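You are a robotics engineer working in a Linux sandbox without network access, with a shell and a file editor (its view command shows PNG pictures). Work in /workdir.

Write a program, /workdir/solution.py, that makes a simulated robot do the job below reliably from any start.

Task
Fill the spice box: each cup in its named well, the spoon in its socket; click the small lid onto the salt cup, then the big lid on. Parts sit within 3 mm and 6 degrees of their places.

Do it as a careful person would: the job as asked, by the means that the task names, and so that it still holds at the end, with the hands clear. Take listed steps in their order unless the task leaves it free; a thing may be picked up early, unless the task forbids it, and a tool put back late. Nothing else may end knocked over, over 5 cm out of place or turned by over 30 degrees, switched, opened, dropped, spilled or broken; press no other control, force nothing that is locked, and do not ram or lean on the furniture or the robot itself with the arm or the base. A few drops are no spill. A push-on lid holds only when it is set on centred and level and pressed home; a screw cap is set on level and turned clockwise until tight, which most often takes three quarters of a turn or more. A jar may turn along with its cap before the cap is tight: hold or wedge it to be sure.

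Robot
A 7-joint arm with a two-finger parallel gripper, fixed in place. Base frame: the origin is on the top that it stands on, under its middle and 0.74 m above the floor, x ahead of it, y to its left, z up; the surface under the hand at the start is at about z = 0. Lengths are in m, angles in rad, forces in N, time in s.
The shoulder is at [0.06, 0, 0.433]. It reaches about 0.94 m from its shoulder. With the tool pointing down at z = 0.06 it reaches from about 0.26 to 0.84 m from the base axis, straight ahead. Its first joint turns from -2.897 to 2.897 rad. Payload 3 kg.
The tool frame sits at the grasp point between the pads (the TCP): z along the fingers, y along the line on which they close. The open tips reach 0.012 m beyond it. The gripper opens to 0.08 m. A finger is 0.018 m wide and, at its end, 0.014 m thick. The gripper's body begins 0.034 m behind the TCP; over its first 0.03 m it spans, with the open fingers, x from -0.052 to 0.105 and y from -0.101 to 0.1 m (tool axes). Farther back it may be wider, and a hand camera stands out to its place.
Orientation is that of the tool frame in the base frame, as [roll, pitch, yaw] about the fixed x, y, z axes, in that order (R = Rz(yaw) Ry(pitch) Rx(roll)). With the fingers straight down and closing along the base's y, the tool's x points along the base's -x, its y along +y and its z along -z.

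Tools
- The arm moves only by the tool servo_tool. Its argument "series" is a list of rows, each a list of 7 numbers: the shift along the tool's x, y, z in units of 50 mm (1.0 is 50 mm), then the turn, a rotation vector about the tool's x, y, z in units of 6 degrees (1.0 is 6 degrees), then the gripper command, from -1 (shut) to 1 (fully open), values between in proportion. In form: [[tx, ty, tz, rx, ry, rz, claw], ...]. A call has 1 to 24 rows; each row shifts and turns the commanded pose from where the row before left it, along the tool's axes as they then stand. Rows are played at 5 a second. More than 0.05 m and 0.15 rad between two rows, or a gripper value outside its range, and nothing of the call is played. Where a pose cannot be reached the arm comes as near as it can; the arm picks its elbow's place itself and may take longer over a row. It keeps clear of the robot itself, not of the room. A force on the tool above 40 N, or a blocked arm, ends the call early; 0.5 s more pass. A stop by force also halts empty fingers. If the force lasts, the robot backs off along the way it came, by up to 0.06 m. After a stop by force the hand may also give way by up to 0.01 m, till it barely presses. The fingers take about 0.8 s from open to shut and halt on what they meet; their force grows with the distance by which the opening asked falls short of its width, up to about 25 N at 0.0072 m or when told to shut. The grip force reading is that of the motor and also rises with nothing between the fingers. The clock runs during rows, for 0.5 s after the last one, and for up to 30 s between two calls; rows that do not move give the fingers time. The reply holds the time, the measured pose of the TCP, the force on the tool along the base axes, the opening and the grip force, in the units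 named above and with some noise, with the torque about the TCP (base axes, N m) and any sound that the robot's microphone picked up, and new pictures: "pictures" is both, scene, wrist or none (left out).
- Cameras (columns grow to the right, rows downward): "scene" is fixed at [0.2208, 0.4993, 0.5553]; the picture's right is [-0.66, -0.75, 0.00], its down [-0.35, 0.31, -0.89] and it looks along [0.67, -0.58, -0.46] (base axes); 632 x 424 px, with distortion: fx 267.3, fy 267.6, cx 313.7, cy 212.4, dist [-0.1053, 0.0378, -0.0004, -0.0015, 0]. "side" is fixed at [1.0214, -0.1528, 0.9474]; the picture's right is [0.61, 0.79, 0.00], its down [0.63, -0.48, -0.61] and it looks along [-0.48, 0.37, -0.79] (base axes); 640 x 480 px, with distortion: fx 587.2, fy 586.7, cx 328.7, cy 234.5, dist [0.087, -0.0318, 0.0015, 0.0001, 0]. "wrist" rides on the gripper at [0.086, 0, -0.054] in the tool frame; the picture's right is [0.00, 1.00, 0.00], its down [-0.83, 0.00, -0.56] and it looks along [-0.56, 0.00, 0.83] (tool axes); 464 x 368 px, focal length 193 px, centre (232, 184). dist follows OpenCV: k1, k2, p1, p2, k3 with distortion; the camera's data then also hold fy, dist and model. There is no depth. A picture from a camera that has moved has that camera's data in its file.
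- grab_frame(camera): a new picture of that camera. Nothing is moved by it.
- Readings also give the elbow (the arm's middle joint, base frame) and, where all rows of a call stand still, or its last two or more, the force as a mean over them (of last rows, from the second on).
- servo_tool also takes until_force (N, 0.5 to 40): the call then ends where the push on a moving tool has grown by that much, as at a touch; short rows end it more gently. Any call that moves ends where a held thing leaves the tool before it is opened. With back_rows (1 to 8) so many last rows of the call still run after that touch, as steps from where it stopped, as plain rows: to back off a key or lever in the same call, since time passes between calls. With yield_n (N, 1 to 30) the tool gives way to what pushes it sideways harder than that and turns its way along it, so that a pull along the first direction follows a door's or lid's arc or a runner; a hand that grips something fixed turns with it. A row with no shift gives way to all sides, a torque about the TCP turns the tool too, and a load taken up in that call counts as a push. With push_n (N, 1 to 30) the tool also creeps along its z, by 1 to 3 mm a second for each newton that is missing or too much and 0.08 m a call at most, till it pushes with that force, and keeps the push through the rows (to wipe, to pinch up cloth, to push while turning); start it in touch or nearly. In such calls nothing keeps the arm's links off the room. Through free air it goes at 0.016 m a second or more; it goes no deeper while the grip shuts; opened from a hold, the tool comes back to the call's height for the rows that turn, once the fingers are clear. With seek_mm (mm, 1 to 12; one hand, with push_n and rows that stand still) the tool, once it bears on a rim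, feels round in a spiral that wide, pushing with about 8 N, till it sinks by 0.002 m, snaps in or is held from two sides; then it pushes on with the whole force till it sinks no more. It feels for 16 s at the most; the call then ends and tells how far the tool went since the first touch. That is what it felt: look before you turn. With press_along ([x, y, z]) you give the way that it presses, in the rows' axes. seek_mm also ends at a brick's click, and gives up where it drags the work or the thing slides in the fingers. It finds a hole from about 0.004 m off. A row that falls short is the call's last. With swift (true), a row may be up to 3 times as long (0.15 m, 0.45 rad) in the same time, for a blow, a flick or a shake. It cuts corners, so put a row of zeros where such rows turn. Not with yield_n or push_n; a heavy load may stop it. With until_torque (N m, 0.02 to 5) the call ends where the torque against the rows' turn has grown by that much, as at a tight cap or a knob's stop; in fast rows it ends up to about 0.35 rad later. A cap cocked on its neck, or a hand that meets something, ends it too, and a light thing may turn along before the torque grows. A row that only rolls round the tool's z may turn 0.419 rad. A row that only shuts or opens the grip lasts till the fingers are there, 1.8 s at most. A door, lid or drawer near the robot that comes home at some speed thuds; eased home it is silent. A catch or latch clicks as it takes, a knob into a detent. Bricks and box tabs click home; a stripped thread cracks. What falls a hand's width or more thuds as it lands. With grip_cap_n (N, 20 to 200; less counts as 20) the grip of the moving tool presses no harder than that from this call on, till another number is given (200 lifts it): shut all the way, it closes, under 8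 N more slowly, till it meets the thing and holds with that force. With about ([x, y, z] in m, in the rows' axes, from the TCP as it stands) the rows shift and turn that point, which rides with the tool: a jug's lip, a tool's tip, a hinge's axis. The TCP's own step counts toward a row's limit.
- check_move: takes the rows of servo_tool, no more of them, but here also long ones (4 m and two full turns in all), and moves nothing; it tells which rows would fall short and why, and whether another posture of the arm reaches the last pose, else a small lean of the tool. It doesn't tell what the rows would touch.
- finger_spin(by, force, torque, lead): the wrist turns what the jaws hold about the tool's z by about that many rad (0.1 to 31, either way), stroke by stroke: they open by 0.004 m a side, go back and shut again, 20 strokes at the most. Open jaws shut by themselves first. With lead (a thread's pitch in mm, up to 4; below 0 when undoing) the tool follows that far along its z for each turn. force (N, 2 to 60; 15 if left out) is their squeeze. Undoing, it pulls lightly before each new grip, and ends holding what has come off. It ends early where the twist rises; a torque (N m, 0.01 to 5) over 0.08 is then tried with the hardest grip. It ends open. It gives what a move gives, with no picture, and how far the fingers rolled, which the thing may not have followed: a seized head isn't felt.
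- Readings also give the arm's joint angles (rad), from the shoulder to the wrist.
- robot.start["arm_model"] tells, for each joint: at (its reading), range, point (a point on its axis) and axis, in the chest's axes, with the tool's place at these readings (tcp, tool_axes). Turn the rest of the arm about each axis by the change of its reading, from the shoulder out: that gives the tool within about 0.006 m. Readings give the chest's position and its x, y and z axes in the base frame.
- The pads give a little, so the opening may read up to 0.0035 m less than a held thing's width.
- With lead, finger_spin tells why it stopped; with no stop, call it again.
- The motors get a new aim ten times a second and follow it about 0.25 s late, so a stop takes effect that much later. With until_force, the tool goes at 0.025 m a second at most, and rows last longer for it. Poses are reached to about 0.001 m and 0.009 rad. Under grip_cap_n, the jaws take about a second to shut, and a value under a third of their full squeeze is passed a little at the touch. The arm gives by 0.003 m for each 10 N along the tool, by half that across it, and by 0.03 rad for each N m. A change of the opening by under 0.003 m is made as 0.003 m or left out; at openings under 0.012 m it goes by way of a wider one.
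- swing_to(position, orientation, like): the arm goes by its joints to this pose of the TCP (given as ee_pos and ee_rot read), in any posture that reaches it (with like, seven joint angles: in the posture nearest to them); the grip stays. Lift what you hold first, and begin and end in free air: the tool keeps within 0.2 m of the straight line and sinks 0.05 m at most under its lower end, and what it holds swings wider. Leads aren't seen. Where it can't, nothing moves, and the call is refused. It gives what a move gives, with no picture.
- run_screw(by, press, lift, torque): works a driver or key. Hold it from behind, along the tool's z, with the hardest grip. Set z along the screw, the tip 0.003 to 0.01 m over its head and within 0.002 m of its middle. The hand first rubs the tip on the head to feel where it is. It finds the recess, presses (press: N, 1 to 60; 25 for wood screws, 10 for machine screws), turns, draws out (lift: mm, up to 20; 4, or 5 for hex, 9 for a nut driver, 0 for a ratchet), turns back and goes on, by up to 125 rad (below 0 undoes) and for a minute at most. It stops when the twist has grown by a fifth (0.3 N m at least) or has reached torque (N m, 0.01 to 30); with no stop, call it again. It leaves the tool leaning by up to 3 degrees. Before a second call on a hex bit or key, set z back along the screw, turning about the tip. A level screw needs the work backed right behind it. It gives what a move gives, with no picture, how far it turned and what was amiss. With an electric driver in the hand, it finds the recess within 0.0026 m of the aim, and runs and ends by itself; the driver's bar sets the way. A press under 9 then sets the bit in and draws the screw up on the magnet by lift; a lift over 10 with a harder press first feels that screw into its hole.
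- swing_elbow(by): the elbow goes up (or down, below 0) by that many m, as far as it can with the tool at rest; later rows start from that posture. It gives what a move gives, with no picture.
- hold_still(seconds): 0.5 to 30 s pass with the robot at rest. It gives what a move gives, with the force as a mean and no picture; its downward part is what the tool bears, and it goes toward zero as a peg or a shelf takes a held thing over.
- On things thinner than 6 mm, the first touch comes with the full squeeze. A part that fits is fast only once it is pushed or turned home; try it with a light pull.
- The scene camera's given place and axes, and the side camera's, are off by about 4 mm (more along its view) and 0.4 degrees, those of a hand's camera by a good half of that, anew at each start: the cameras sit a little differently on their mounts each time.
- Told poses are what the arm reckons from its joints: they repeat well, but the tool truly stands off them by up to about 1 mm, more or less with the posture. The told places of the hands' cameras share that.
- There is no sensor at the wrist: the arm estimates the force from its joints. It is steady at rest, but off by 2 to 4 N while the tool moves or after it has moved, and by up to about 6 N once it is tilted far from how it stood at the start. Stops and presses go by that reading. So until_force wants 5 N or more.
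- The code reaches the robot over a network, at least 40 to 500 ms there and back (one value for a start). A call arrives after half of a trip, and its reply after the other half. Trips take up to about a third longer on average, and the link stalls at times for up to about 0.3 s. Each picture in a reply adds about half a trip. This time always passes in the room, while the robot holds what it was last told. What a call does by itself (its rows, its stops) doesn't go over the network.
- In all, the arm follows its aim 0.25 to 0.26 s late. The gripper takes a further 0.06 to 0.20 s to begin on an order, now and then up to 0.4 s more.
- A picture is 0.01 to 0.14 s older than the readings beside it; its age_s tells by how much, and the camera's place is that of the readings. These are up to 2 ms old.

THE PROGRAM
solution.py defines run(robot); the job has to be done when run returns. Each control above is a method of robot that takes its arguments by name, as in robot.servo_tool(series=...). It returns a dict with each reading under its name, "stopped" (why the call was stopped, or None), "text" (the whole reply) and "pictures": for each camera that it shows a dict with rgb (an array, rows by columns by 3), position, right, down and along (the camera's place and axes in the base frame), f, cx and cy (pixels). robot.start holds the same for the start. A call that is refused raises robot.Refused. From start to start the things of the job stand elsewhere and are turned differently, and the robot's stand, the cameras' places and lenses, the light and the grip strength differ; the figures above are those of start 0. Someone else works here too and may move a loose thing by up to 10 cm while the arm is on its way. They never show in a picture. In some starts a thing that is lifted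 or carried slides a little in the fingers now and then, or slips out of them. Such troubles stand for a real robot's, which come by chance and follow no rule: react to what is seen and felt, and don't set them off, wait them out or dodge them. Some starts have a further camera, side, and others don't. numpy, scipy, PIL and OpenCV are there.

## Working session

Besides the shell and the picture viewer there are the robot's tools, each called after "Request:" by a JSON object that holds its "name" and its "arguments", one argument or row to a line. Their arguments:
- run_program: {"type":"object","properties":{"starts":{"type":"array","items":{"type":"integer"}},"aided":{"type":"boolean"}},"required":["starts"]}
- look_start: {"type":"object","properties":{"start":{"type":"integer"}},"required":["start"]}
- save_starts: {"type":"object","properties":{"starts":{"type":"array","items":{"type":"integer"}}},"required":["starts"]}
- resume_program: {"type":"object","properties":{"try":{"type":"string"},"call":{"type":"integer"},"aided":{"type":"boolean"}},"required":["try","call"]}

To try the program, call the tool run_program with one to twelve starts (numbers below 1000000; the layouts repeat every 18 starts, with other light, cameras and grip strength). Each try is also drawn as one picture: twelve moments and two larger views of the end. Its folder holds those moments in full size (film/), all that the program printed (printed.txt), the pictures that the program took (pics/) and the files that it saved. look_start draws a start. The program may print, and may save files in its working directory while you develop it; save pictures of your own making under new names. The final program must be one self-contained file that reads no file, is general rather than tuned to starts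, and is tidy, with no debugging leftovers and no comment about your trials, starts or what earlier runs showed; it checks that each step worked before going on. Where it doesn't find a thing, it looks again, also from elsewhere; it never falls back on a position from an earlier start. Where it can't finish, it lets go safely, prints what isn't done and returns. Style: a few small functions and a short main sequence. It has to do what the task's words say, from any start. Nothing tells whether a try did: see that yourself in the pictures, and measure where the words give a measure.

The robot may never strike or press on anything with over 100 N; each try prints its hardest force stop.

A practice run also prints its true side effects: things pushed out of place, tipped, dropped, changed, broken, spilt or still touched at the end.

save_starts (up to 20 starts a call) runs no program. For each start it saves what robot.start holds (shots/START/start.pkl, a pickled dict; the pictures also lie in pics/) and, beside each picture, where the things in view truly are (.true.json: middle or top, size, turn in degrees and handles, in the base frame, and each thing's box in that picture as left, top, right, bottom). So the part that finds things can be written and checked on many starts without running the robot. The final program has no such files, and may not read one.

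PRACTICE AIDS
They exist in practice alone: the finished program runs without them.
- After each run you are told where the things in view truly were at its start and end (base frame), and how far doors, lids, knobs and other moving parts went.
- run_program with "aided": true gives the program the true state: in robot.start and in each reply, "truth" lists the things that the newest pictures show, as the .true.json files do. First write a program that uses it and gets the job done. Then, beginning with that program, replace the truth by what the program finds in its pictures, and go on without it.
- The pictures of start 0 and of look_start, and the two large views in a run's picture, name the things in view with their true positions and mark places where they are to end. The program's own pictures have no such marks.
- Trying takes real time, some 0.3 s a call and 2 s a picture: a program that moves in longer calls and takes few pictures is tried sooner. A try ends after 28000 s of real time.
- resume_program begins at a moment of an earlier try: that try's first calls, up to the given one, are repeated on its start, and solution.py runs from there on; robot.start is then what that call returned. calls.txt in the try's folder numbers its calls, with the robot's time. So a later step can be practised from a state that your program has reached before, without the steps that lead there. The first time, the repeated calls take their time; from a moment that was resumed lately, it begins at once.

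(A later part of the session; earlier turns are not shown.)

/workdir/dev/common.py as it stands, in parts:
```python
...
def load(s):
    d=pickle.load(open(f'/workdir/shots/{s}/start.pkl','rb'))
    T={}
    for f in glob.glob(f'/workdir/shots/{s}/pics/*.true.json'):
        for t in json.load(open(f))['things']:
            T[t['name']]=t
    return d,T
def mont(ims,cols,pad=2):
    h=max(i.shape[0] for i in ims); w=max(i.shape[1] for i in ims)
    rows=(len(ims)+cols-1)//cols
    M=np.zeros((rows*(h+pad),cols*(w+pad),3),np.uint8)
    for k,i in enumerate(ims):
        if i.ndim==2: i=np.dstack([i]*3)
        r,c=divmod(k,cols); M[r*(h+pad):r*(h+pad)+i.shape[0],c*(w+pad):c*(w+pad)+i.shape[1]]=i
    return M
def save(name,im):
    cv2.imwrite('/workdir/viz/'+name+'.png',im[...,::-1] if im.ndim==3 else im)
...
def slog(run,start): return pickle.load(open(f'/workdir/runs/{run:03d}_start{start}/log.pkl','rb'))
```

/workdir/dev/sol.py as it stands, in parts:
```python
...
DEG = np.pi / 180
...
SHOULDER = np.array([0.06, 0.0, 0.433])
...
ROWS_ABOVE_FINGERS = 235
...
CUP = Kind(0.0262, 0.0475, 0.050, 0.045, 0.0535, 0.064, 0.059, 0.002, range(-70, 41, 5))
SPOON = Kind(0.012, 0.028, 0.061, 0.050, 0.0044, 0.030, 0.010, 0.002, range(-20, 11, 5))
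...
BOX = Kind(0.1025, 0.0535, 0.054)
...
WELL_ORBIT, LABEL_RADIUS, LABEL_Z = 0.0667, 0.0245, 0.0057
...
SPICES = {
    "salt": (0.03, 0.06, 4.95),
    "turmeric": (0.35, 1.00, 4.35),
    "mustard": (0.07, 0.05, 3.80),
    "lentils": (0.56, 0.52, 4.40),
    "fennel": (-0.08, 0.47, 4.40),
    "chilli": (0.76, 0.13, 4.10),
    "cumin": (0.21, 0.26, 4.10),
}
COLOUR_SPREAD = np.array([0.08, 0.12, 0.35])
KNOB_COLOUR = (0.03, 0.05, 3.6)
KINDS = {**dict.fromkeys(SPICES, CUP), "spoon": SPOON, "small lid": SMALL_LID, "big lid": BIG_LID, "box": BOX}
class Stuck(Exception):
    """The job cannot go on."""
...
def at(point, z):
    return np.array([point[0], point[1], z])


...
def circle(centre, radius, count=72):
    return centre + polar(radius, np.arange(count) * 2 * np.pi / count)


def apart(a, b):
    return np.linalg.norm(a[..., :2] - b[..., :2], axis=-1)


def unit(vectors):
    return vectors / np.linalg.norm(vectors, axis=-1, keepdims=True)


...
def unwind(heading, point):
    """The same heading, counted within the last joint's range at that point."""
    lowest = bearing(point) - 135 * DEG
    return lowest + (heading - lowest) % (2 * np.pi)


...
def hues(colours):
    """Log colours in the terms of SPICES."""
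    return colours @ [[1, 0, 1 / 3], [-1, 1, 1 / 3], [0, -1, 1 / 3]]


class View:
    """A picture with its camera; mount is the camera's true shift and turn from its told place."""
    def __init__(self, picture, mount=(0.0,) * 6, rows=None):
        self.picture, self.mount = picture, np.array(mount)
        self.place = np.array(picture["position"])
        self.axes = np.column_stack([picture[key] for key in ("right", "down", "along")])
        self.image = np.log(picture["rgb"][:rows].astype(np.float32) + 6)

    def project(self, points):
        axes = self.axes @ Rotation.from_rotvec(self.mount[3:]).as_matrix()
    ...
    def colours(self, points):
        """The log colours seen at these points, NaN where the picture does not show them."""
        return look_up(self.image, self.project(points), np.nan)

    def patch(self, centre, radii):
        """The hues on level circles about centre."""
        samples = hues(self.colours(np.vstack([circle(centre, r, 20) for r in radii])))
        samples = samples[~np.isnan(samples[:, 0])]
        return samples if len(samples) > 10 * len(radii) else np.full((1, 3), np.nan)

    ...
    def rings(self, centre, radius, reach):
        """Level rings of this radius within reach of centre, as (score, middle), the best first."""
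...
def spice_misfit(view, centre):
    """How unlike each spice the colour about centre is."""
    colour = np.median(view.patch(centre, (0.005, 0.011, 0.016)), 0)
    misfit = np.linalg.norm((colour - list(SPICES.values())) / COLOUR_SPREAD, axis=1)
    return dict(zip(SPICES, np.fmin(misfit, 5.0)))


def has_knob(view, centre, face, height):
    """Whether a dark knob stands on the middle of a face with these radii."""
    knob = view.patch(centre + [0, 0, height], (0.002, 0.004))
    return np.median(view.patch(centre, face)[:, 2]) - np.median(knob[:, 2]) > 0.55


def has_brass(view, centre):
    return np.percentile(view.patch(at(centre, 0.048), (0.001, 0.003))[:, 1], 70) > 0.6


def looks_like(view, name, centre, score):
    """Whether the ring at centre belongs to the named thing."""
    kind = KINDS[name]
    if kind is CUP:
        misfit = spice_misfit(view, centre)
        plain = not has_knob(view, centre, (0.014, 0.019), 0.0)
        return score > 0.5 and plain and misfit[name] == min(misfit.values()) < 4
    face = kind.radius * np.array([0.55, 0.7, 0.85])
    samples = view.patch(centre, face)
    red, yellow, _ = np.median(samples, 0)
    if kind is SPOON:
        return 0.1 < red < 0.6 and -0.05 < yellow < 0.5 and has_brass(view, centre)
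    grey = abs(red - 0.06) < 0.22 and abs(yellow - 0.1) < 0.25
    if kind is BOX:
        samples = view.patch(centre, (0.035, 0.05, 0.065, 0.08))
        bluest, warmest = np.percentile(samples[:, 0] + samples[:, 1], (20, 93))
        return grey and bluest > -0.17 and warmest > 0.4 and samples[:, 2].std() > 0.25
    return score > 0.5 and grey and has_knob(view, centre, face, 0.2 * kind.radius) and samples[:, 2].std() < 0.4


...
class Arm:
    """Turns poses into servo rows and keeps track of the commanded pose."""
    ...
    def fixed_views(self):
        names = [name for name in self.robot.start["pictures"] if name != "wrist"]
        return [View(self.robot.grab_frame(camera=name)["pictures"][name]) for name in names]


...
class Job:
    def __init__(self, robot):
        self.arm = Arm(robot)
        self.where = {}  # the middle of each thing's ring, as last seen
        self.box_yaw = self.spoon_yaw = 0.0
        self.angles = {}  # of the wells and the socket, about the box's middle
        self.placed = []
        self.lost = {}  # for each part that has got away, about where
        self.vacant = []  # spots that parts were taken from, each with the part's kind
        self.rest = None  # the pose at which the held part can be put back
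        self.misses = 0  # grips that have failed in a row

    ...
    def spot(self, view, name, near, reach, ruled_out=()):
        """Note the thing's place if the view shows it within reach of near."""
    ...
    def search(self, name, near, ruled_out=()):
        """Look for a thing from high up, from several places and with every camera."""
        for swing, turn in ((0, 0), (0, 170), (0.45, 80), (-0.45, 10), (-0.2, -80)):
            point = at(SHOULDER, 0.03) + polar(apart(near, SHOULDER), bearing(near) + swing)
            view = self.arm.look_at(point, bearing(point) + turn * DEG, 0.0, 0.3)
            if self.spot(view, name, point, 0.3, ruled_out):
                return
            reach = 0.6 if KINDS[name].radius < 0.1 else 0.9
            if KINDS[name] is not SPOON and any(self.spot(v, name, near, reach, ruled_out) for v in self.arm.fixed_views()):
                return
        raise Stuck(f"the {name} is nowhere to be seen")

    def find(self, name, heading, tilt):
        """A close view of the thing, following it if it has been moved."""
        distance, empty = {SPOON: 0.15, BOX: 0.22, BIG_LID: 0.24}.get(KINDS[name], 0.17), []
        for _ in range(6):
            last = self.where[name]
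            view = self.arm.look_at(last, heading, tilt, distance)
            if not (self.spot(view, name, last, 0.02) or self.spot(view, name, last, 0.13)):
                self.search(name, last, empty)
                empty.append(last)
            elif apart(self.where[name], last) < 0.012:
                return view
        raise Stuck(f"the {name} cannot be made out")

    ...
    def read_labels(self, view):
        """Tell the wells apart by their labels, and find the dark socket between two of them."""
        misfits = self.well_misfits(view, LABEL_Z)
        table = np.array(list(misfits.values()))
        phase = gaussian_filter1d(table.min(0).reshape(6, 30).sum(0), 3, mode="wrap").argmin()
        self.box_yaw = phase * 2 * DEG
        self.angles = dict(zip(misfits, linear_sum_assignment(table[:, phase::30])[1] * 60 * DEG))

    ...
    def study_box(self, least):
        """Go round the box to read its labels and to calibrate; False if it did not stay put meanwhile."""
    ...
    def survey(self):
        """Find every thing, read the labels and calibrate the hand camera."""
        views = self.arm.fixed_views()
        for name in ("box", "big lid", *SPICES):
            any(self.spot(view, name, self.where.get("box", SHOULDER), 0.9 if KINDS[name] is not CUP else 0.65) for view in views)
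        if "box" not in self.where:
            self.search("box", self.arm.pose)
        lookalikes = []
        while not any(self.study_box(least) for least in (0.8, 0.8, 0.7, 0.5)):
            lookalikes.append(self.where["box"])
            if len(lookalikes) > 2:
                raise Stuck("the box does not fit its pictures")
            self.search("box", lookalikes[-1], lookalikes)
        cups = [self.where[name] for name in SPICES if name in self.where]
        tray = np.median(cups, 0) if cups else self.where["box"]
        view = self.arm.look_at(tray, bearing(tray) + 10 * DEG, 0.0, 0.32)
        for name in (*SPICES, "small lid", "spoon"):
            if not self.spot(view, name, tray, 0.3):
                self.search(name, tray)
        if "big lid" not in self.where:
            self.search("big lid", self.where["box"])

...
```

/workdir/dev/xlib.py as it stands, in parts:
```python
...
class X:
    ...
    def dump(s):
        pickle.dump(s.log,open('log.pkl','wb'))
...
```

View /workdir/viz/a.png

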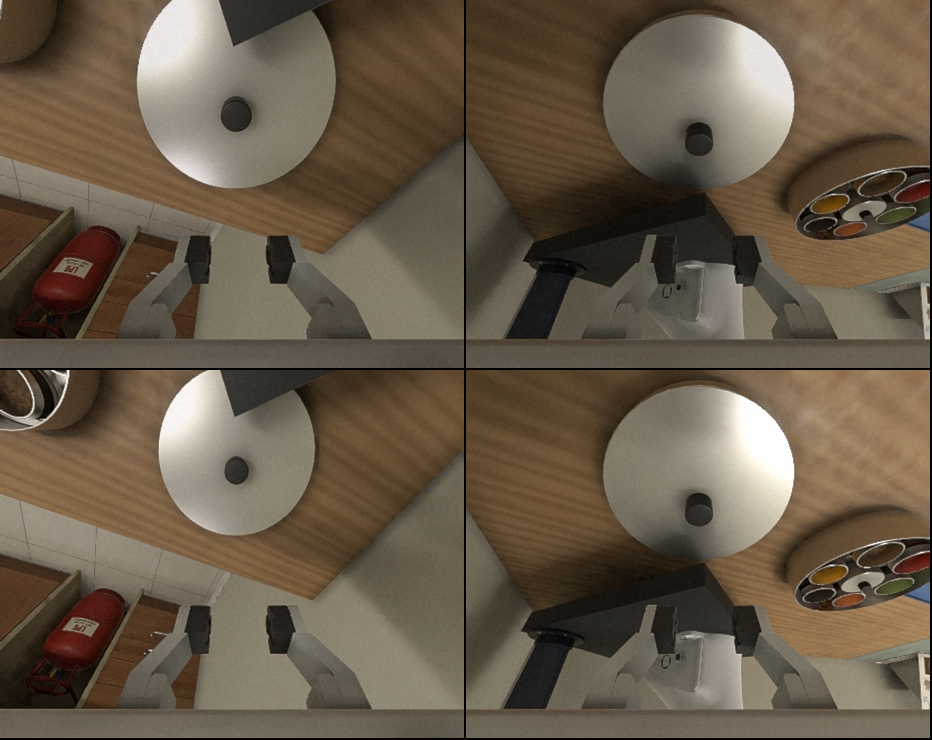

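```bash
cd /workdir/dev; ls ../runs | cut -c1-3 | uniq -c | tr '\n' ' '; cat > t25.py <<'E'
import os
os.environ['OMP_NUM_THREADS']='1'
from common import *
from sol import *
N={**{n: n + " cup" for n in SPICES}, "spoon": "spice spoon", "box": "spice box", "small lid": "small lid", "big lid": "big lid"}
out=[]
for f in sorted(glob.glob('/workdir/runs/*/log.pkl')):
    run=f.split('/')[-2]
    if int(run[:3])<12: continue
    try: L=pickle.load(open(f,'rb'))
    except Exception: continue
    prev=None
    for e in L:
        p=(e.get('pictures') or {}).get('wrist')
        if not p or 'truth' not in e or 'mount' not in e or e.get('held'): continue
        tag=e['tag'].split('/')[-1]
        name=None
        for k in ('measure_part ','draw_nearer '):
            if tag.startswith(k): name=tag[len(k):]
        if tag.startswith('measure_box') or tag.startswith('survey'): name='box'
        if name is None or N[name] not in e['truth']: continue
        t=e['truth'][N[name]]
        if (t.get('tilt') or 0)>3: continue
        c=at(t['centre'],KINDS[name].z)
        if name in e.get('where',{}) and apart(e['where'][name],c)>0.03: continue
        v=View(p,e['mount'],ROWS_ABOVE_FINGERS)
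        if np.isnan(v.colours(circle(c,KINDS[name].radius))[:,0]).mean()>0.12: continue
        out.append((run,e['n'],name,{k:p[k] for k in p},e['mount'],c,len(e['placed'])))
pickle.dump(out,open('views.pkl','wb')); print(len(out))
E
python3 t25.py; ls -la views.pkl
```

```text
      1 003       1 004       1 005       4 006       8 007       1 008       1 009       2 010       6 011      10 012       1 013       1 014       8 015       6 016       5 017      12 018       1 019       1 020       1 021       3 022       1 023       1 024       7 025       4 026       6 027      12 028      12 029      12 033 1908
-rw-r--r-- 1 agent agent 978406073 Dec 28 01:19 views.pkl
```

```bash
cd /workdir/dev; cat > t26.py <<'E'
import os
os.environ['OMP_NUM_THREADS']='1'
from common import *
from sol import *
from collections import defaultdict
R=defaultdict(list); miss=defaultdict(list)
for run,n,name,p,mount,c,npl in pickle.load(open('views.pkl','rb')):
    v=View(p,mount,ROWS_ABOVE_FINGERS); kind=KINDS[name]
    cand=[(s,cc) for s,cc in v.rings(c,kind.radius,0.02) if apart(cc,c)<(0.012 if kind.radius>0.1 else 0.007)]
    g=name if kind is not CUP else 'cup'
    if not cand: miss[g].append((run,n,'noring')); continue
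    s,cc=cand[0]
    if not any(looks_like(v,name,x,y) for y,x in cand): miss[g].append((run,n,name))
    face=kind.radius*np.array([0.55,0.7,0.85]); sm=v.patch(cc,face); red,yel,br=np.median(sm,0)
    if kind is CUP:
        m=spice_misfit(v,cc); oth=min(x for k,x in m.items() if k!=name)
        R[name].append((s,m[name],oth-m[name],np.median(v.patch(cc,(0.014,0.019))[:,2])-np.median(v.patch(cc,(0.002,0.004))[:,2])))
    elif kind is BOX:
        sm=v.patch(cc,(0.035,0.05,0.065,0.08)); R[name].append((s,red,yel,*np.percentile(sm[:,0]+sm[:,1],(20,93)),sm[:,2].std(),np.mean(abs(np.diff(sm[:,2])))))
    elif kind is SPOON:
        R[name].append((s,red,yel,np.percentile(v.patch(at(cc,0.048),(0.001,0.003))[:,1],70)))
    else:
        R[name].append((s,red,yel,br-np.median(v.patch(cc+[0,0,0.2*kind.radius],(0.002,0.004))[:,2]),sm[:,2].std(),np.median(abs(np.diff(sm[:,2]))),np.mean(abs(np.diff(sm[:,2])))))
np.set_printoptions(precision=2)
for k,r in R.items():
    q=np.nanpercentile(r,[0,2,50,98,100],axis=0).T
    print(k,len(r),' '.join(str(x) for x in q))
for k,m in miss.items(): print(k,len(m),m[:12])
E
python3 t26.py
```

```text
box 611 [0.42 0.47 0.6  0.69 0.71] [-0.03 -0.01  0.07  0.15  0.18] [0.04 0.06 0.12 0.21 0.25] [-0.02  0.02  0.13  0.24  0.3 ] [0.44 0.67 1.21 1.55 1.78] [0.34 0.37 0.45 0.58 0.63] [0.28 0.31 0.44 0.61 0.74]
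salt 115 [0.78 0.79 0.85 0.88 0.88] [0.16 0.28 0.8  2.14 2.35] [-1.03 -0.68  1.89  3.17  3.29] [-0.3  -0.23 -0.04  0.06  0.1 ]
turmeric 104 [0.83 0.89 0.93 0.95 0.95] [0.19 0.27 0.93 1.57 1.97] [2.42 2.63 3.6  4.38 4.49] [-0.29 -0.27 -0.1   0.02  0.04]
lentils 106 [0.89 0.91 0.93 0.95 0.95] [0.11 0.23 0.73 1.53 1.91] [2.44 2.58 3.39 4.14 4.18] [-0.36 -0.33 -0.21 -0.08 -0.01]
cumin 111 [0.82 0.89 0.92 0.93 0.94] [0.21 0.27 0.96 2.11 2.83] [1.28 1.39 2.28 2.61 2.61] [-0.39 -0.36 -0.25 -0.11 -0.06]
chilli 117 [0.85 0.87 0.91 0.93 0.94] [0.32 0.38 1.31 2.12 2.39] [2.61 2.88 3.58 4.12 4.16] [-0.36 -0.32 -0.21 -0.05  0.04]
mustard 102 [0.83 0.86 0.9  0.92 0.92] [0.21 0.26 0.69 1.36 2.1 ] [0.18 0.75 1.76 2.6  2.62] [-0.27 -0.24 -0.1   0.09  0.13]
fennel 143 [0.74 0.8  0.9  0.93 0.93] [0.11 0.23 0.63 1.64 2.05] [1.99 2.45 3.17 3.96 3.98] [-0.34 -0.29 -0.19  0.19  0.22]
spoon 218 [0.43 0.47 0.61 0.81 0.82] [0.19 0.21 0.29 0.36 0.38] [0.15 0.16 0.28 0.38 0.4 ] [0.56 0.66 0.89 1.06 1.09]
small lid 80 [0.86 0.87 0.9  0.93 0.93] [-0.04 -0.03  0.04  0.08  0.1 ] [0.02 0.02 0.08 0.15 0.16] [0.82 0.86 0.94 1.19 1.24] [0.05 0.07 0.12 0.19 0.21] [0.01 0.02 0.03 0.05 0.06] [0.02 0.02 0.03 0.08 0.09]
big lid 201 [0.65 0.66 0.8  0.84 0.86] [-0.03 -0.02  0.04  0.09  0.1 ] [0.04 0.05 0.11 0.18 0.19] [0.89 0.94 1.07 1.19 1.24] [0.04 0.05 0.1  0.41 0.42] [0.01 0.01 0.02 0.11 0.12] [0.02 0.02 0.03 0.15 0.16]
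spoon 2 [('017_start7', 218, 'spoon'), ('027_start4', 219, 'spoon')]
cup 9 [('025_start12', 273, 'salt'), ('029_start112', 87, 'salt'), ('029_start120', 101, 'salt'), ('029_start120', 105, 'salt'), ('029_start120', 109, 'salt'), ('029_start120', 113, 'salt'), ('029_start120', 117, 'salt'), ('029_start120', 149, 'salt'), ('029_start120', 153, 'salt')]
big lid 8 [('033_start129', 164, 'big lid'), ('033_start129', 170, 'big lid'), ('033_start129', 198, 'big lid'), ('033_start129', 204, 'big lid'), ('033_start129', 232, 'big lid'), ('033_start129', 238, 'big lid'), ('033_start129', 267, 'big lid'), ('033_start129', 273, 'big lid')]
```

```bash
cd /workdir/dev; cat > t27.py <<'E'
import os
os.environ['OMP_NUM_THREADS']='1'
from common import *
from sol import *
from collections import defaultdict
R=defaultdict(list); ims=[]
for run,n,name,p,mount,c,npl in pickle.load(open('views.pkl','rb')):
    if name not in SPICES: continue
    v=View(p,mount,ROWS_ABOVE_FINGERS); kind=KINDS[name]
    cand=[(s,cc) for s,cc in v.rings(c,kind.radius,0.02) if apart(cc,c)<0.007]
    s,cc=cand[0]
    sm=v.patch(cc,(0.005,0.011,0.016)); rim=v.patch(cc,(0.0257,0.0262,0.0267))[:,2]; around=v.patch(cc,(0.034,0.04))[:,2]
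    b=np.median(sm[:,2])
    R[name].append((*np.median(sm,0),b-np.percentile(rim,75),b-np.median(around),b-np.nanmedian(v.image.mean(-1)),np.median(abs(np.diff(sm[:,2])))))
    if name in('salt','mustard') and 4.15<b<4.5 and len(ims)<12: ims.append(cv2.resize(p['rgb'],(348,276))); print(run,n,name,np.round(R[name][-1],2))
np.set_printoptions(precision=2)
for k,r in R.items():
    q=np.nanpercentile(r,[0,2,50,98,100],axis=0).T
    print(k,len(r),' '.join(str(x) for x in q))
save('a',mont(ims,4))
E
python3 t27.py
```

```text
012_start13 24 salt [ 0.03  0.08  4.42 -0.78  0.02 -0.3   0.07]
012_start3 19 salt [-0.02  0.05  4.47 -0.4   0.18 -0.2   0.05]
012_start6 23 salt [ 0.04  0.07  4.49 -0.32  0.39  0.06  0.04]
025_start12 273 salt [ 0.04  0.13  4.36 -0.68  0.04 -0.34  0.06]
025_start12 326 salt [ 0.04  0.12  4.46 -0.54 -0.1  -0.27  0.09]
026_start6 65 salt [ 0.04  0.07  4.49 -0.53  0.21 -0.02  0.04]
028_start105 61 salt [ 0.06  0.12  4.49 -0.52  0.26  0.    0.04]
029_start112 87 salt [ 0.06  0.08  4.35 -0.64  0.05 -0.33  0.11]
029_start120 101 salt [ 0.04  0.13  4.24 -0.68 -0.01 -0.44  0.05]
029_start120 105 salt [ 0.05  0.14  4.28 -0.73  0.01 -0.43  0.05]
029_start120 109 salt [ 0.04  0.13  4.23 -0.74 -0.02 -0.45  0.05]
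029_start120 113 salt [ 0.04  0.14  4.22 -0.67  0.   -0.44  0.05]
salt 115 [-0.04 -0.03  0.04  0.08  0.11] [0.   0.01 0.07 0.13 0.14] [4.16 4.23 4.72 5.03 5.21] [-0.8  -0.73 -0.39 -0.22 -0.15] [-0.1  -0.02  0.33  0.48  0.54] [-0.45 -0.44  0.14  0.35  0.4 ] [0.02 0.02 0.04 0.09 0.11]
turmeric 104 [0.28 0.29 0.36 0.41 0.41] [0.85 0.85 0.95 1.06 1.13] [3.81 3.83 4.17 4.64 4.65] [-1.2  -1.07 -0.74 -0.6  -0.58] [-0.61 -0.31 -0.16 -0.06 -0.04] [-0.8  -0.72 -0.38 -0.14 -0.09] [0.02 0.02 0.04 0.07 0.09]
lentils 106 [0.47 0.48 0.55 0.59 0.61] [0.43 0.44 0.5  0.6  0.63] [3.82 3.89 4.28 4.55 4.77] [-1.17 -1.04 -0.79 -0.5  -0.48] [-0.49 -0.41 -0.14 -0.03 -0.02] [-0.76 -0.64 -0.28 -0.11 -0.01] [0.03 0.03 0.05 0.08 0.08]
cumin 111 [0.15 0.16 0.24 0.28 0.3 ] [0.24 0.26 0.32 0.41 0.45] [3.33 3.47 3.97 4.32 4.5 ] [-1.4  -1.3  -1.03 -0.78 -0.68] [-0.97 -0.8  -0.41 -0.26 -0.21] [-1.12 -1.06 -0.7  -0.45 -0.37] [0.04 0.05 0.09 0.12 0.14]
chilli 117 [0.76 0.77 0.86 0.91 0.94] [0.06 0.07 0.12 0.21 0.21] [3.61 3.67 4.08 4.34 4.4 ] [-1.43 -1.33 -1.08 -0.76 -0.69] [-0.73 -0.67 -0.46 -0.31 -0.28] [-1.08 -0.97 -0.53 -0.4  -0.38] [0.02 0.02 0.04 0.06 0.07]
mustard 102 [0.01 0.03 0.1  0.15 0.16] [-0.01 -0.01  0.05  0.12  0.13] [3.18 3.43 3.78 4.08 4.15] [-1.63 -1.6  -1.3  -0.98 -0.94] [-0.99 -0.93 -0.74 -0.38 -0.35] [-1.32 -1.17 -0.94 -0.77 -0.76] [0.02 0.02 0.04 0.07 0.08]
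fennel 143 [-0.14 -0.12 -0.06 -0.01  0.  ] [0.4  0.42 0.48 0.57 0.59] [3.81 3.85 4.3  4.59 4.62] [-1.18 -1.11 -0.79 -0.44 -0.37] [-0.56 -0.48 -0.15  0.28  0.34] [-0.86 -0.82 -0.35 -0.15 -0.02] [0.03 0.03 0.07 0.1  0.1 ]
```

View /workdir/viz/a.png

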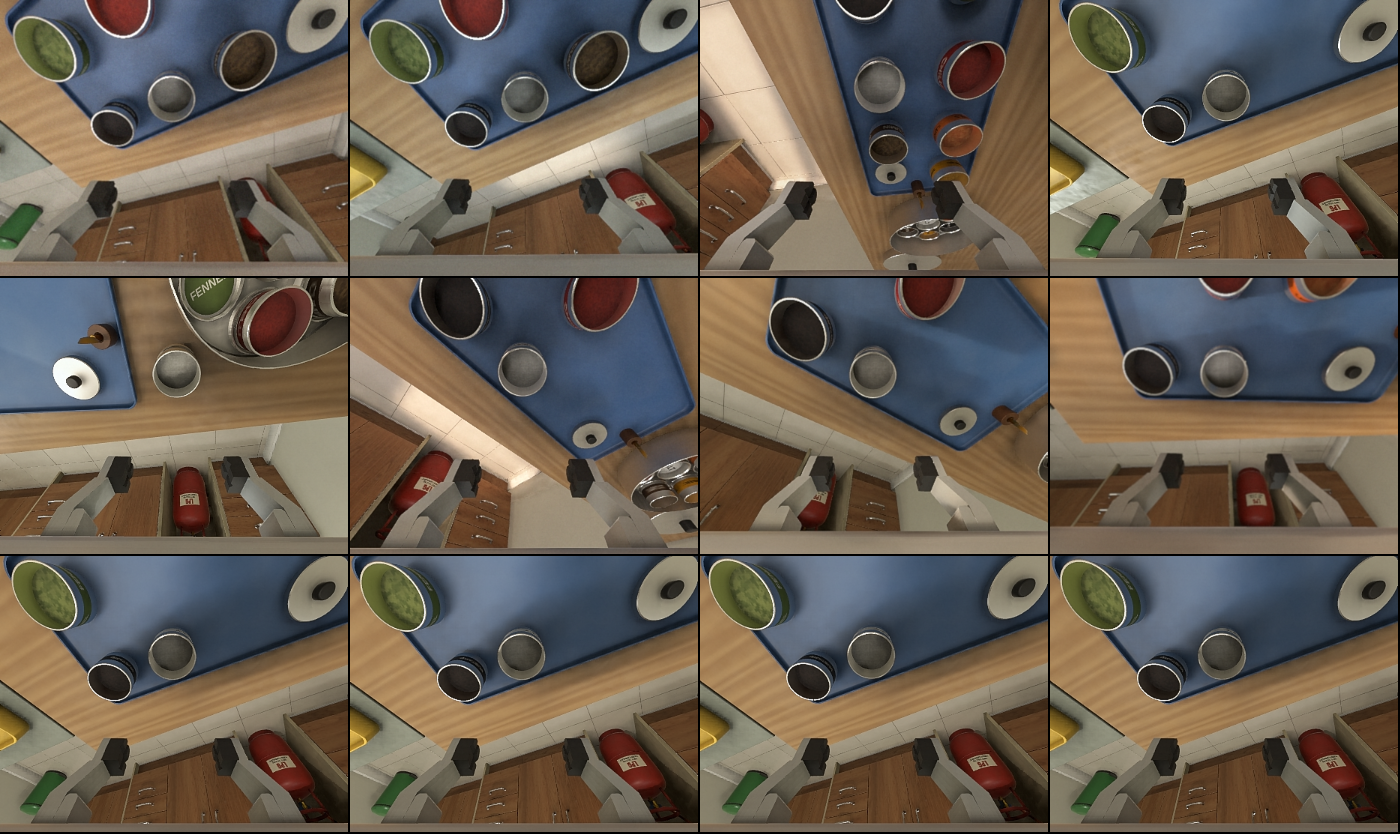

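```bash
cd /workdir/dev; cp sol.py sol_v6.py; python3 - <<'E'
s=open('sol.py').read()
def rep(a,b):
    global s
    assert s.count(a)==1,a
    s=s.replace(a,b)
rep('''        self.image = np.log(picture["rgb"][:rows].astype(np.float32) + 6)
''','''        self.image = np.log(picture["rgb"][:rows].astype(np.float32) + 6)
        self.image += USUAL_BRIGHTNESS - np.median(self.image.mean(-1))
''')
rep('''COLOUR_SPREAD = np.array([0.08, 0.12, 0.35])
''','''COLOUR_SPREAD, USUAL_BRIGHTNESS = np.array([0.08, 0.12, 0.35]), 4.63
''')
rep('''    "mustard": (0.07, 0.05, 3.80),''','''    "mustard": (0.08, 0.05, 3.70),''')
rep('''    "chilli": (0.76, 0.13, 4.10),
    "cumin": (0.21, 0.26, 4.10),''','''    "chilli": (0.80, 0.13, 4.10),
    "cumin": (0.22, 0.29, 4.05),''')
rep('''    """How unlike each spice the colour about centre is."""
    colour = np.median(view.patch(centre, (0.005, 0.011, 0.016)), 0)
    misfit = np.linalg.norm((colour - list(SPICES.values())) / COLOUR_SPREAD, axis=1)
    return dict(zip(SPICES, np.fmin(misfit, 5.0)))
''','''    """How unlike each spice the colour about centre is; shade may make it much darker."""
    misfit = (np.median(view.patch(centre, (0.005, 0.011, 0.016)), 0) - list(SPICES.values())) / COLOUR_SPREAD
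    misfit[:, 2] = np.maximum(misfit[:, 2], -misfit[:, 2] / 3)
    return dict(zip(SPICES, np.fmin(np.linalg.norm(misfit, axis=1), 5.0)))
''')
rep('''[:, 1], 70) > 0.6''','''[:, 1], 70) > 0.55''')
rep('''    return score > 0.5 and grey and has_knob(view, centre, face, 0.2 * kind.radius) and samples[:, 2].std() < 0.4
''','''    smooth = abs(np.diff(samples[:, 2], prepend=samples[0, 2])).mean() < 0.22
    return score > 0.5 and grey and smooth and has_knob(view, centre, face, 0.2 * kind.radius)
''')
rep('''                self.search(name, last, empty)
                empty.append(last)
''','''                self.search(name, last, empty[:-1])
                empty.append(last)
                if apart(self.where[name], last) < 0.03:
                    heading, tilt = unwind(heading + 80 * DEG, last), 0.0
''')
open('sol.py','w').write(s)
E
python3 t26.py
cat > t28.py <<'E'
# survey views: labels and tray; fixed views: cups
import os,sys,importlib
os.environ['OMP_NUM_THREADS']='1'
from common import *
M=importlib.import_module(sys.argv[1]); globals().update(vars(M))
class R:
    def __init__(s,d): s.start=d
lab=[];tray=[];marg=[]
for f in sorted(glob.glob('/workdir/runs/*/log.pkl')):
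    run=f.split('/')[-2]
    if int(run[:3])<15: continue
    L=pickle.load(open(f,'rb'))
    S=[e for e in L if e['tag']=='survey ' and 'wrist' in (e.get('pictures') or {})]
    if len(S)<7 or 'spice box' not in S[0]['truth'] or run=='029_start116': continue
    j=Job(R(L[0])); e=S[-7]; T=e['truth']; b=T['spice box']
    v=View(e['pictures']['wrist'],e['mount'],ROWS_ABOVE_FINGERS)
    if not j.spot(v,'box',np.array(b['centre']),0.02): print(run,'nobox'); continue
    j.read_labels(v); fin=S[-1]
    err=max(abs((j.box_yaw+j.angles[n]-fin['yaw']-fin['angles'][n]+np.pi)%(2*np.pi)-np.pi) for n in j.angles)
    lab.append(np.degrees(err))
    e=S[-1]; v=View(e['pictures']['wrist'],e['mount'],ROWS_ABOVE_FINGERS); T=e['truth']
    c=np.median([T[n+' cup']['centre'] for n in SPICES if n+' cup' in T],0)
    for n in SPICES:
        ok=j.spot(v,n,c,0.3)
        if not ok or apart(j.where[n],np.array(T[n+' cup']['centre']))>0.015: tray.append((run,n,ok))
print('labels',len(lab),np.sort(lab)[-5:]); print('tray',tray)
bad=[];miss=0;tot=0
for s in list(range(0,36))+list(range(200,259)):
    d,T=load(s); j=Job(R(d)); j.where['box']=at(T['spice box']['centre'],BOX.z)
    vs=[View(p) for c,p in d['pictures'].items() if c!='wrist']
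    for n in SPICES:
        tot+=1
        if not any(j.spot(v,n,j.where['box'],0.65) for v in vs): miss+=1
        elif n+' cup' in T and apart(j.where[n],np.array(T[n+' cup']['centre']))>0.03: bad.append((s,n))
print('fixed',tot,'miss',miss,'bad',bad)
E
(python3 t28.py sol_v6 > o1.txt &  python3 t28.py sol > o2.txt; wait); cat o1.txt o2.txt
```

```text
box 611 [0.42 0.47 0.6  0.69 0.71] [-0.03 -0.01  0.07  0.15  0.18] [0.04 0.06 0.12 0.21 0.25] [-0.02  0.02  0.13  0.24  0.3 ] [0.44 0.67 1.21 1.55 1.78] [0.34 0.37 0.45 0.58 0.63] [0.28 0.31 0.44 0.61 0.74]
salt 115 [0.78 0.79 0.85 0.88 0.88] [0.12 0.14 0.47 0.97 1.21] [0.64 0.66 2.63 3.44 3.55] [-0.3  -0.23 -0.04  0.06  0.1 ]
turmeric 104 [0.83 0.89 0.93 0.95 0.95] [0.19 0.23 0.64 1.28 1.39] [2.42 2.66 3.86 4.49 4.77] [-0.29 -0.27 -0.1   0.02  0.04]
lentils 106 [0.89 0.91 0.93 0.95 0.95] [0.09 0.13 0.41 1.11 1.13] [2.54 2.62 3.93 4.4  4.42] [-0.36 -0.33 -0.21 -0.08 -0.01]
cumin 111 [0.82 0.89 0.92 0.93 0.94] [0.13 0.16 0.59 1.23 1.57] [1.32 1.63 2.61 2.82 2.83] [-0.39 -0.36 -0.25 -0.11 -0.06]
chilli 117 [0.85 0.87 0.91 0.93 0.94] [0.23 0.25 0.8  1.47 1.76] [3.24 3.51 4.04 4.39 4.42] [-0.36 -0.32 -0.21 -0.05  0.04]
mustard 102 [0.83 0.86 0.9  0.92 0.92] [0.03 0.06 0.51 1.06 1.08] [0.35 0.54 1.09 1.33 1.35] [-0.27 -0.24 -0.1   0.09  0.13]
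fennel 143 [0.74 0.8  0.9  0.93 0.93] [0.12 0.18 0.52 1.19 1.38] [2.26 2.59 3.27 3.69 3.72] [-0.34 -0.29 -0.19  0.19  0.22]
spoon 218 [0.43 0.47 0.61 0.81 0.82] [0.19 0.21 0.29 0.36 0.38] [0.15 0.16 0.28 0.38 0.4 ] [0.56 0.66 0.89 1.06 1.09]
small lid 80 [0.86 0.87 0.9  0.93 0.93] [-0.04 -0.03  0.04  0.08  0.1 ] [0.02 0.02 0.08 0.15 0.16] [0.82 0.86 0.94 1.19 1.24] [0.05 0.07 0.12 0.19 0.21] [0.01 0.02 0.03 0.05 0.06] [0.02 0.02 0.03 0.08 0.09]
big lid 201 [0.65 0.66 0.8  0.84 0.86] [-0.03 -0.02  0.04  0.09  0.1 ] [0.04 0.05 0.11 0.18 0.19] [0.89 0.94 1.07 1.19 1.24] [0.04 0.05 0.1  0.41 0.42] [0.01 0.01 0.02 0.11 0.12] [0.02 0.02 0.03 0.15 0.16]
labels 84 [4.0828 6.4351 6.6362 6.7609 8.7458]
tray [('015_start11', 'fennel', False), ('015_start16', 'fennel', False), ('015_start6', 'fennel', False), ('015_start9', 'fennel', False), ('018_start20', 'fennel', False), ('018_start24', 'fennel', False), ('018_start27', 'fennel', False), ('018_start29', 'fennel', False), ('018_start34', 'fennel', False), ('022_start24', 'fennel', False), ('022_start29', 'fennel', False), ('026_start16', 'fennel', False), ('026_start6', 'fennel', False), ('026_start9', 'fennel', False), ('027_start2', 'fennel', False), ('028_start101', 'fennel', False), ('028_start106', 'fennel', False), ('028_start108', 'fennel', False), ('028_start110', 'fennel', False), ('029_start114', 'fennel', False), ('029_start117', 'fennel', False), ('029_start119', 'fennel', False), ('033_start124', 'fennel', False), ('033_start128', 'fennel', False), ('033_start218', 'fennel', False)]
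fixed 665 miss 0 bad [(0, 'mustard'), (0, 'cumin'), (210, 'mustard'), (223, 'mustard'), (245, 'mustard'), (245, 'cumin'), (250, 'mustard'), (250, 'cumin')]
labels 84 [4.0828 4.4351 4.6362 4.7458 6.7609]
tray [('015_start11', 'fennel', False), ('015_start16', 'fennel', False), ('015_start6', 'fennel', False), ('015_start9', 'fennel', False), ('018_start20', 'fennel', False), ('018_start24', 'fennel', False), ('018_start27', 'fennel', False), ('018_start29', 'fennel', False), ('018_start34', 'fennel', False), ('022_start24', 'fennel', False), ('022_start29', 'fennel', False), ('026_start16', 'fennel', False), ('026_start6', 'fennel', False), ('026_start9', 'fennel', False), ('027_start2', 'fennel', False), ('028_start101', 'fennel', False), ('028_start106', 'fennel', False), ('028_start108', 'fennel', False), ('028_start110', 'fennel', False), ('029_start114', 'fennel', False), ('029_start117', 'fennel', False), ('029_start119', 'fennel', False), ('029_start123', 'salt', True), ('029_start123', 'mustard', False), ('033_start124', 'fennel', False), ('033_start128', 'fennel', False), ('033_start218', 'fennel', False)]
fixed 665 miss 0 bad [(0, 'mustard'), (0, 'cumin'), (14, 'mustard'), (27, 'mustard'), (27, 'cumin'), (210, 'mustard'), (223, 'mustard'), (245, 'mustard'), (245, 'cumin'), (250, 'mustard'), (250, 'cumin')]
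```

```bash
cd /workdir/dev; cat > t29.py <<'E'
import os
os.environ['OMP_NUM_THREADS']='1'
from common import *
from sol import *
from collections import defaultdict
R=defaultdict(list)
def feats(v,c):
    cand=[(s,cc) for s,cc in v.rings(c,CUP.radius,0.02) if apart(cc,c)<0.008 and s>0.5]
    if not cand: return None
    cc=cand[0][1]
    sm=v.patch(cc,(0.005,0.011,0.016)); b=np.median(sm[:,2])
    # spice surface, allowing for the slant
    sight=unit(cc-v.place); low=cc+sight*0.008/-sight[2]
    b2=np.median(v.patch(low,(0.004,0.008,0.012))[:,2])
    rim=v.patch(cc,(0.0257,0.0262,0.0267))[:,2]; around=v.patch(cc,(0.034,0.04))[:,2]; wide=v.patch(cc,(0.02,0.026,0.034,0.045,0.06))[:,2]
    return (b-4.63,b2-4.63,np.percentile(sm[:,2],25)-4.63,b-np.percentile(rim,75),b-np.median(around),b-np.median(wide),b-(np.median(around)+np.percentile(rim,75)+4.63)/3,np.degrees(np.arccos(-sight[2])))
for f in sorted(glob.glob('/workdir/runs/*/log.pkl')):
    run=f.split('/')[-2]
    if int(run[:3])<12: continue
    for e in pickle.load(open(f,'rb')):
        if 'truth' not in e or e.get('held') or 'mount' not in e: continue
        for cam,p in e['pictures'].items():
            v=None
            for n in ('salt','mustard'):
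                t=e['truth'].get(n+' cup')
                if not t or n in e['placed'] or (t.get('tilt') or 0)>3 or abs(t['centre'][2]-0.025)>0.002: continue
                if cam=='wrist' and not (e['tag'].startswith('survey') or 'measure_part' in e['tag']): continue
                v=v or (View(p,e['mount'],ROWS_ABOVE_FINGERS) if cam=='wrist' else View(p)); c=at(t['centre'],CUP.z)
                if np.isnan(v.colours(circle(c,0.03))).any() or np.linalg.norm(c-v.place)>(0.42 if cam=='wrist' else 2): continue
                x=feats(v,c)
                if x: R[(cam=='wrist',n)].append(x)
pickle.dump(R,open('sm.pkl','wb'))
np.set_printoptions(precision=2)
for k,r in sorted(R.items()):
    r=np.array(r)
    print(k,len(r)); print(np.nanpercentile(r,[0,1,5,50,95,99,100],axis=0))
E
python3 t29.py
```

```text
(False, 'mustard') 225
[[-1.34 -1.36 -1.42 -1.42 -1.36 -1.2  -1.33 19.48]
 [-1.26 -1.3  -1.38 -1.33 -1.35 -1.14 -1.3  22.56]
 [-1.2  -1.21 -1.28 -1.21 -1.29 -1.01 -1.2  25.96]
 [-0.91 -0.91 -0.97 -0.89 -0.57 -0.54 -0.77 40.22]
 [-0.71 -0.7  -0.79 -0.67 -0.4  -0.4  -0.66 53.45]
 [-0.68 -0.67 -0.77 -0.45 -0.38 -0.38 -0.56 56.83]
 [-0.66 -0.65 -0.75 -0.43 -0.28 -0.34 -0.52 58.14]]
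(False, 'salt') 208
[[-0.22 -0.24 -0.28 -0.32  0.19 -0.03 -0.02 24.6 ]
 [-0.15 -0.16 -0.19 -0.31  0.19 -0.03  0.01 26.17]
 [-0.05 -0.08 -0.12 -0.22  0.22  0.04  0.03 28.85]
 [ 0.16  0.14  0.11 -0.09  0.42  0.33  0.18 39.39]
 [ 0.33  0.32  0.26  0.05  0.56  0.46  0.26 48.39]
 [ 0.37  0.38  0.33  0.09  0.6   0.48  0.28 55.55]
 [ 0.42  0.44  0.34  0.1   0.62  0.51  0.31 56.21]]
(True, 'mustard') 436
[[-1.35 -1.37 -1.43 -1.86 -1.4  -1.28 -1.42  0.45]
 [-1.2  -1.2  -1.3  -1.77 -1.33 -1.24 -1.31  2.03]
 [-1.09 -1.12 -1.26 -1.6  -1.25 -1.17 -1.26 11.91]
 [-0.91 -0.9  -1.03 -1.29 -0.82 -0.83 -1.   34.7 ]
 [-0.65 -0.63 -0.8  -0.99 -0.56 -0.61 -0.81 52.37]
 [-0.58 -0.55 -0.72 -0.92 -0.41 -0.49 -0.78 54.1 ]
 [-0.5  -0.51 -0.66 -0.86 -0.35 -0.42 -0.74 54.42]]
(True, 'salt') 446
[[-0.45 -0.47 -0.64 -0.8  -0.12 -0.25 -0.4   5.55]
 [-0.43 -0.45 -0.56 -0.72 -0.01 -0.24 -0.38 10.8 ]
 [-0.15 -0.12 -0.29 -0.61  0.19 -0.08 -0.15 12.02]
 [ 0.19  0.19  0.1  -0.3   0.36  0.11  0.09 20.62]
 [ 0.43  0.41  0.34 -0.09  0.48  0.28  0.22 45.22]
 [ 0.52  0.48  0.43 -0.05  0.53  0.31  0.28 46.99]
 [ 0.59  0.54  0.49 -0.01  0.59  0.32  0.33 49.06]]
```

```bash
cd /workdir/dev; python3 - <<'E'
s=open('sol.py').read()
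def rep(a,b):
    global s
    assert s.count(a)==1,a
    s=s.replace(a,b)
rep('''def looks_like(view, name, centre, score):
''','''def is_pale(view, centre):
    """Whether a cup's spice is pale beside its rim and the ground round it, in the shade as well."""
    spice, rim, ground = (view.patch(centre, radii)[:, 2] for radii in ((0.005, 0.011, 0.016), (0.0257, 0.0267), (0.034, 0.04)))
    return np.median(spice) > np.nanmean([np.percentile(rim, 75), np.median(ground), USUAL_BRIGHTNESS]) - 0.55


def looks_like(view, name, centre, score):
''')
rep('''        misfit = spice_misfit(view, centre)
        plain =''','''        misfit = spice_misfit(view, centre)
        misfit["mustard" if is_pale(view, centre) else "salt"] = np.inf
        plain =''')
rep('''        views = self.arm.fixed_views()
        for name in ("box", "big lid", *SPICES):
            any(self.spot(view, name, self.where.get("box", SHOULDER), 0.9 if KINDS[name] is not CUP else 0.65) for view in views)
        if "box" not in self.where:
            self.search("box", self.arm.pose)
        lookalikes = []
        while not any(self.study_box(least) for least in (0.8, 0.8, 0.7, 0.5)):
            lookalikes.append(self.where["box"])
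            if len(lookalikes) > 2:
                raise Stuck("the box does not fit its pictures")
            self.search("box", lookalikes[-1], lookalikes)
        cups = [self.where[name] for name in SPICES if name in self.where]
        tray = np.median(cups, 0) if cups else self.where["box"]
        view''','''        views = self.arm.fixed_views()
        cups = [self.where[name] for name in SPICES if any(self.spot(view, name, self.bench, BENCH_REACH) for view in views)]
        self.bench = tray = np.median(cups, 0) if len(cups) > 2 else self.bench
        for name, reach in (("box", 0.5), ("big lid", BENCH_REACH)):
            if not any(self.spot(view, name, tray, reach) for view in views) and name == "box":
                self.search(name, tray)
        lookalikes = []
        while not any(self.study_box(least) for least in (0.8, 0.8, 0.7, 0.5)):
            lookalikes.append(self.where["box"])
            if len(lookalikes) > 2:
                raise Stuck("the box does not fit its pictures")
            self.search("box", tray, lookalikes)
        view''') if False else None
open('sol.py','w').write(s)
E
cat > t30.py <<'E'
import os
os.environ['OMP_NUM_THREADS']='1'
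from common import *
from sol import *
class R:
    def __init__(s,d): s.start=d
out=[]
for s in list(range(0,36))+[116,1000,54321]+list(range(200,259)):
    d,T=load(s); j=Job(R(d)); hand=np.array(d['ee_pos'])
    tray=np.mean([T[n+' cup']['centre'] for n in SPICES if n+' cup' in T],0); box=np.array(T['spice box']['centre'])
    row=[s]
    for cam in ('scene','side'):
        if cam not in d['pictures']: row+=[np.nan]*3; continue
        j.where={}; v=View(d['pictures'][cam])
        cups=[j.where[n] for n in SPICES if j.spot(v,n,hand,0.7)]
        m=np.median(cups,0) if len(cups)>2 else hand
        ok=j.spot(v,'box',m,0.5)
        row+=[len(cups),apart(m,tray),apart(j.where['box'],box) if ok else -1]
    out.append(row)
out=np.array(out); np.set_printoptions(precision=2)
print(np.isnan(out[:,4]).sum(),'without side')
for r in out:
    if r[1]<5 or r[4]<5 or r[2]>0.1 or r[5]>0.1 or not 0<r[3]<0.03 or r[6]>0.03 or r[6]<0: print(r)
E
python3 t30.py > o1.txt & python3 t28.py sol > o2.txt; wait; cat o1.txt; sed "s/('[0-9a-z_]*', 'fennel', False),* *//g" o2.txt
```

```text
0 without side
[23.    7.    0.32  0.01  7.    0.04  0.01]
[218.     7.     0.01  -1.     7.     0.01   0.  ]
[235.     7.     0.15   0.     7.     0.07   0.  ]
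[244.     7.     0.01   0.05   7.     0.02   0.01]
[254.     7.     0.01   0.01   7.     0.1    0.  ]
labels 84 [4.0828 4.4351 4.6362 4.7458 6.7609]
tray []
fixed 665 miss 0 bad [(0, 'mustard'), (0, 'cumin'), (14, 'mustard'), (27, 'mustard'), (27, 'cumin'), (210, 'mustard'), (223, 'mustard'), (245, 'mustard'), (245, 'cumin'), (250, 'mustard'), (250, 'cumin')]
```

```bash
cd /workdir/dev; cat > t31.py <<'E'
import os
os.environ['OMP_NUM_THREADS']='1'
from common import *
from sol import *
def hue_count(v,c):
    sm=np.vstack([hues(v.colours(circle(at(c,z),r,48))) for z in (LABEL_Z,0.04) for r in (0.055,0.067,0.079)])
    return [int((np.linalg.norm((sm[:,:2]-SPICES[n][:2])/COLOUR_SPREAD[:2],axis=1)<2).sum()) for n in ('turmeric','lentils','fennel','chilli')]
print('false in 244')
for e in slog(33,244):
    p=(e.get('pictures') or {}).get('wrist')
    if p and e['n']>0:
        v=View(p,rows=ROWS_ABOVE_FINGERS)
        for sc,c in v.rings(at(e['ee_pos'],BOX.z),BOX.radius,0.35):
            if looks_like(v,'box',c,sc): print(e['n'],round(sc,2),c[:2].round(2),hue_count(v,c))
rows=pickle.load(open('t20.pkl','rb')); tr=[];fa=[]
for s,cam,name,k,score,err,ok,*f in rows:
    if name=='box' and ok and (err<0.015 or err>0.12):
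        v=View(load(s)[0]['pictures'][cam]); h=sorted(hue_count(v,np.array([f[3],f[4],BOX.z])))
        (tr if err<0.02 else fa).append([score,*h])
print('true',np.percentile(tr,[0,2,10,50],axis=0).round(2)); print('false',np.array(fa).round(2))
tr=[]
for run,n,name,p,mount,c,npl in pickle.load(open('views.pkl','rb')):
    if name=='box': tr.append(sorted(hue_count(View(p,mount,ROWS_ABOVE_FINGERS),c)))
print('wrist true',np.percentile(tr,[0,1,10,50],axis=0))
D=[]
for s in list(range(0,36))+list(range(200,259)):
    d,T=load(s); D.append(apart(np.array(d['ee_pos']),np.array(T['spice box']['centre'])))
print(max(D))
E
python3 t31.py
```

```text
false in 244
7 0.37 [-0.4  -0.41] [0, 0, 0, 70]
9 0.36 [-0.53 -0.32] [0, 0, 0, 0]
12 0.35 [-0.39 -0.42] [0, 1, 0, 73]
true [[ 0.36  0.    0.    1.    3.  ]
 [ 0.44  0.    0.    2.    6.  ]
 [ 0.52  0.    2.    3.6  12.  ]
 [ 0.59  4.    9.   16.   23.  ]]
false [[ 0.38  0.    0.    1.   40.  ]
 [ 0.42  0.    0.    0.    0.  ]
 [ 0.41  0.    0.    1.    1.  ]
 [ 0.36  0.    0.    0.    5.  ]
 [ 0.36  0.    0.    0.    2.  ]
 [ 0.39  0.    0.    0.    0.  ]
 [ 0.36  0.    0.    0.    0.  ]
 [ 0.36  0.    0.    0.   19.  ]
 [ 0.41  0.    0.    0.   49.  ]
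 [ 0.4   0.    0.    0.    0.  ]
 [ 0.36  0.    0.    0.   39.  ]
 [ 0.36  0.    0.   13.   26.  ]
 [ 0.38  0.    1.    8.   19.  ]
 [ 0.41  0.    0.    0.    2.  ]
 [ 0.4   0.    1.    6.   11.  ]
 [ 0.37  0.    2.    2.   12.  ]
 [ 0.35  0.    0.    0.    0.  ]
 [ 0.35  0.    0.    0.    5.  ]]
wrist true [[ 0.   1.   2.   6. ]
 [ 0.   2.   4.   7.1]
 [ 2.  10.  17.  22. ]
 [10.  19.  23.  26. ]]
0.47501824175498775
```

```bash
cd /workdir/dev; python3 - <<'E'
s=open('sol.py').read()
def rep(a,b):
    global s
    assert s.count(a)==1,a
    s=s.replace(a,b)
rep('''        samples = view.patch(centre, (0.035, 0.05, 0.065, 0.08))
        bluest, warmest = np.percentile(samples[:, 0] + samples[:, 1], (20, 93))
        return grey and bluest > -0.17 and warmest > 0.4 and samples[:, 2].std() > 0.25
''','''        return grey and np.percentile(samples[:, 0] + samples[:, 1], 20) > -0.17 and shows_spices(view, centre)
''')
rep('''def looks_like(view, name, centre, score):
''','''def shows_spices(view, centre):
    """Whether two or more of the strong colours show on the circle of wells about centre."""
    points = np.vstack([circle(at(centre, z), WELL_ORBIT + out, 60) for z in (LABEL_Z, 0.04) for out in (-0.012, 0.0, 0.012)])
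    strong = [SPICES[name] for name in ("turmeric", "lentils", "fennel", "chilli")]
    misfits = (hues(view.colours(points))[:, None] - strong) / COLOUR_SPREAD
    return np.sum((np.hypot(misfits[..., 0], misfits[..., 1]) < 2).sum(0) > 1) > 1


def looks_like(view, name, centre, score):
''')
rep('''        self.arm = Arm(robot)
''','''        self.arm = Arm(robot)
        self.bench = self.arm.pose[:3]  # a point over the work
''')
rep('''            reach = 0.6 if KINDS[name].radius < 0.1 else 0.9
            if KINDS[name] is not SPOON and any(self.spot(v, name, near, reach, ruled_out) for v in self.arm.fixed_views()):
''','''            if KINDS[name] is not SPOON and any(self.spot(v, name, self.bench, 0.65, ruled_out) for v in self.arm.fixed_views()):
''')
rep('''            any(self.spot(view, name, self.where.get("box", SHOULDER), 0.9 if KINDS[name] is not CUP else 0.65) for view in views)
        if "box" not in self.where:
            self.search("box", self.arm.pose)
''','''            any(self.spot(view, name, self.where.get("box", self.bench), 0.6) for view in views)
        if "box" not in self.where:
            self.search("box", self.bench)
''')
rep('''            self.search("box", lookalikes[-1], lookalikes)
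''','''            self.search("box", self.bench, lookalikes)
        self.bench = self.where["box"]
''')
open('sol.py','w').write(s)
E
cat > t32.py <<'E'
import os
os.environ['OMP_NUM_THREADS']='1'
from common import *
from sol import *
class R:
    def __init__(s,d): s.start=d
for s in list(range(0,36))+[116,1000,54321]+list(range(200,259)):
    d,T=load(s); box=np.array(T['spice box']['centre'])
    for cam in ('scene','side'):
        j=Job(R(d)); v=View(d['pictures'][cam])
        ok=j.spot(v,'box',j.bench,0.6); e=apart(j.where['box'],box) if ok else -1
        if not 0<e<0.03: print(s,cam,'box',round(e,3))
        j.where['box']=box
        ok=j.spot(v,'big lid',box,0.6)
        if ok and 'big lid' in T and apart(j.where['big lid'],np.array(T['big lid']['centre']))>0.035: print(s,cam,'LID',j.where['big lid'])
        for sc,c in v.rings(at(box,BOX.z),BOX.radius,0.6):
            if apart(c,box)>0.1 and 0.12<apart(c,SHOULDER)<0.95 and looks_like(v,'box',c,sc): print('   other',s,cam,round(sc,2),c[:2].round(2))
E
python3 t32.py > o1.txt & python3 t26.py | cut -c1-100 | tail -4; wait; cat o1.txt
```

```text
fennel 143 [0.74 0.8  0.9  0.93 0.93] [0.12 0.18 0.52 1.19 1.38] [2.26 2.59 3.27 3.69 3.72] [-0.34 -
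spoon 218 [0.43 0.47 0.61 0.81 0.82] [0.19 0.21 0.29 0.36 0.38] [0.15 0.16 0.28 0.38 0.4 ] [0.56 0.6
small lid 80 [0.86 0.87 0.9  0.93 0.93] [-0.04 -0.03  0.04  0.08  0.1 ] [0.02 0.02 0.08 0.15 0.16] [
big lid 201 [0.65 0.66 0.8  0.84 0.86] [-0.03 -0.02  0.04  0.09  0.1 ] [0.04 0.05 0.11 0.18 0.19] [0
226 scene LID [0.8043 0.3459 0.02  ]
244 scene box 0.055
```

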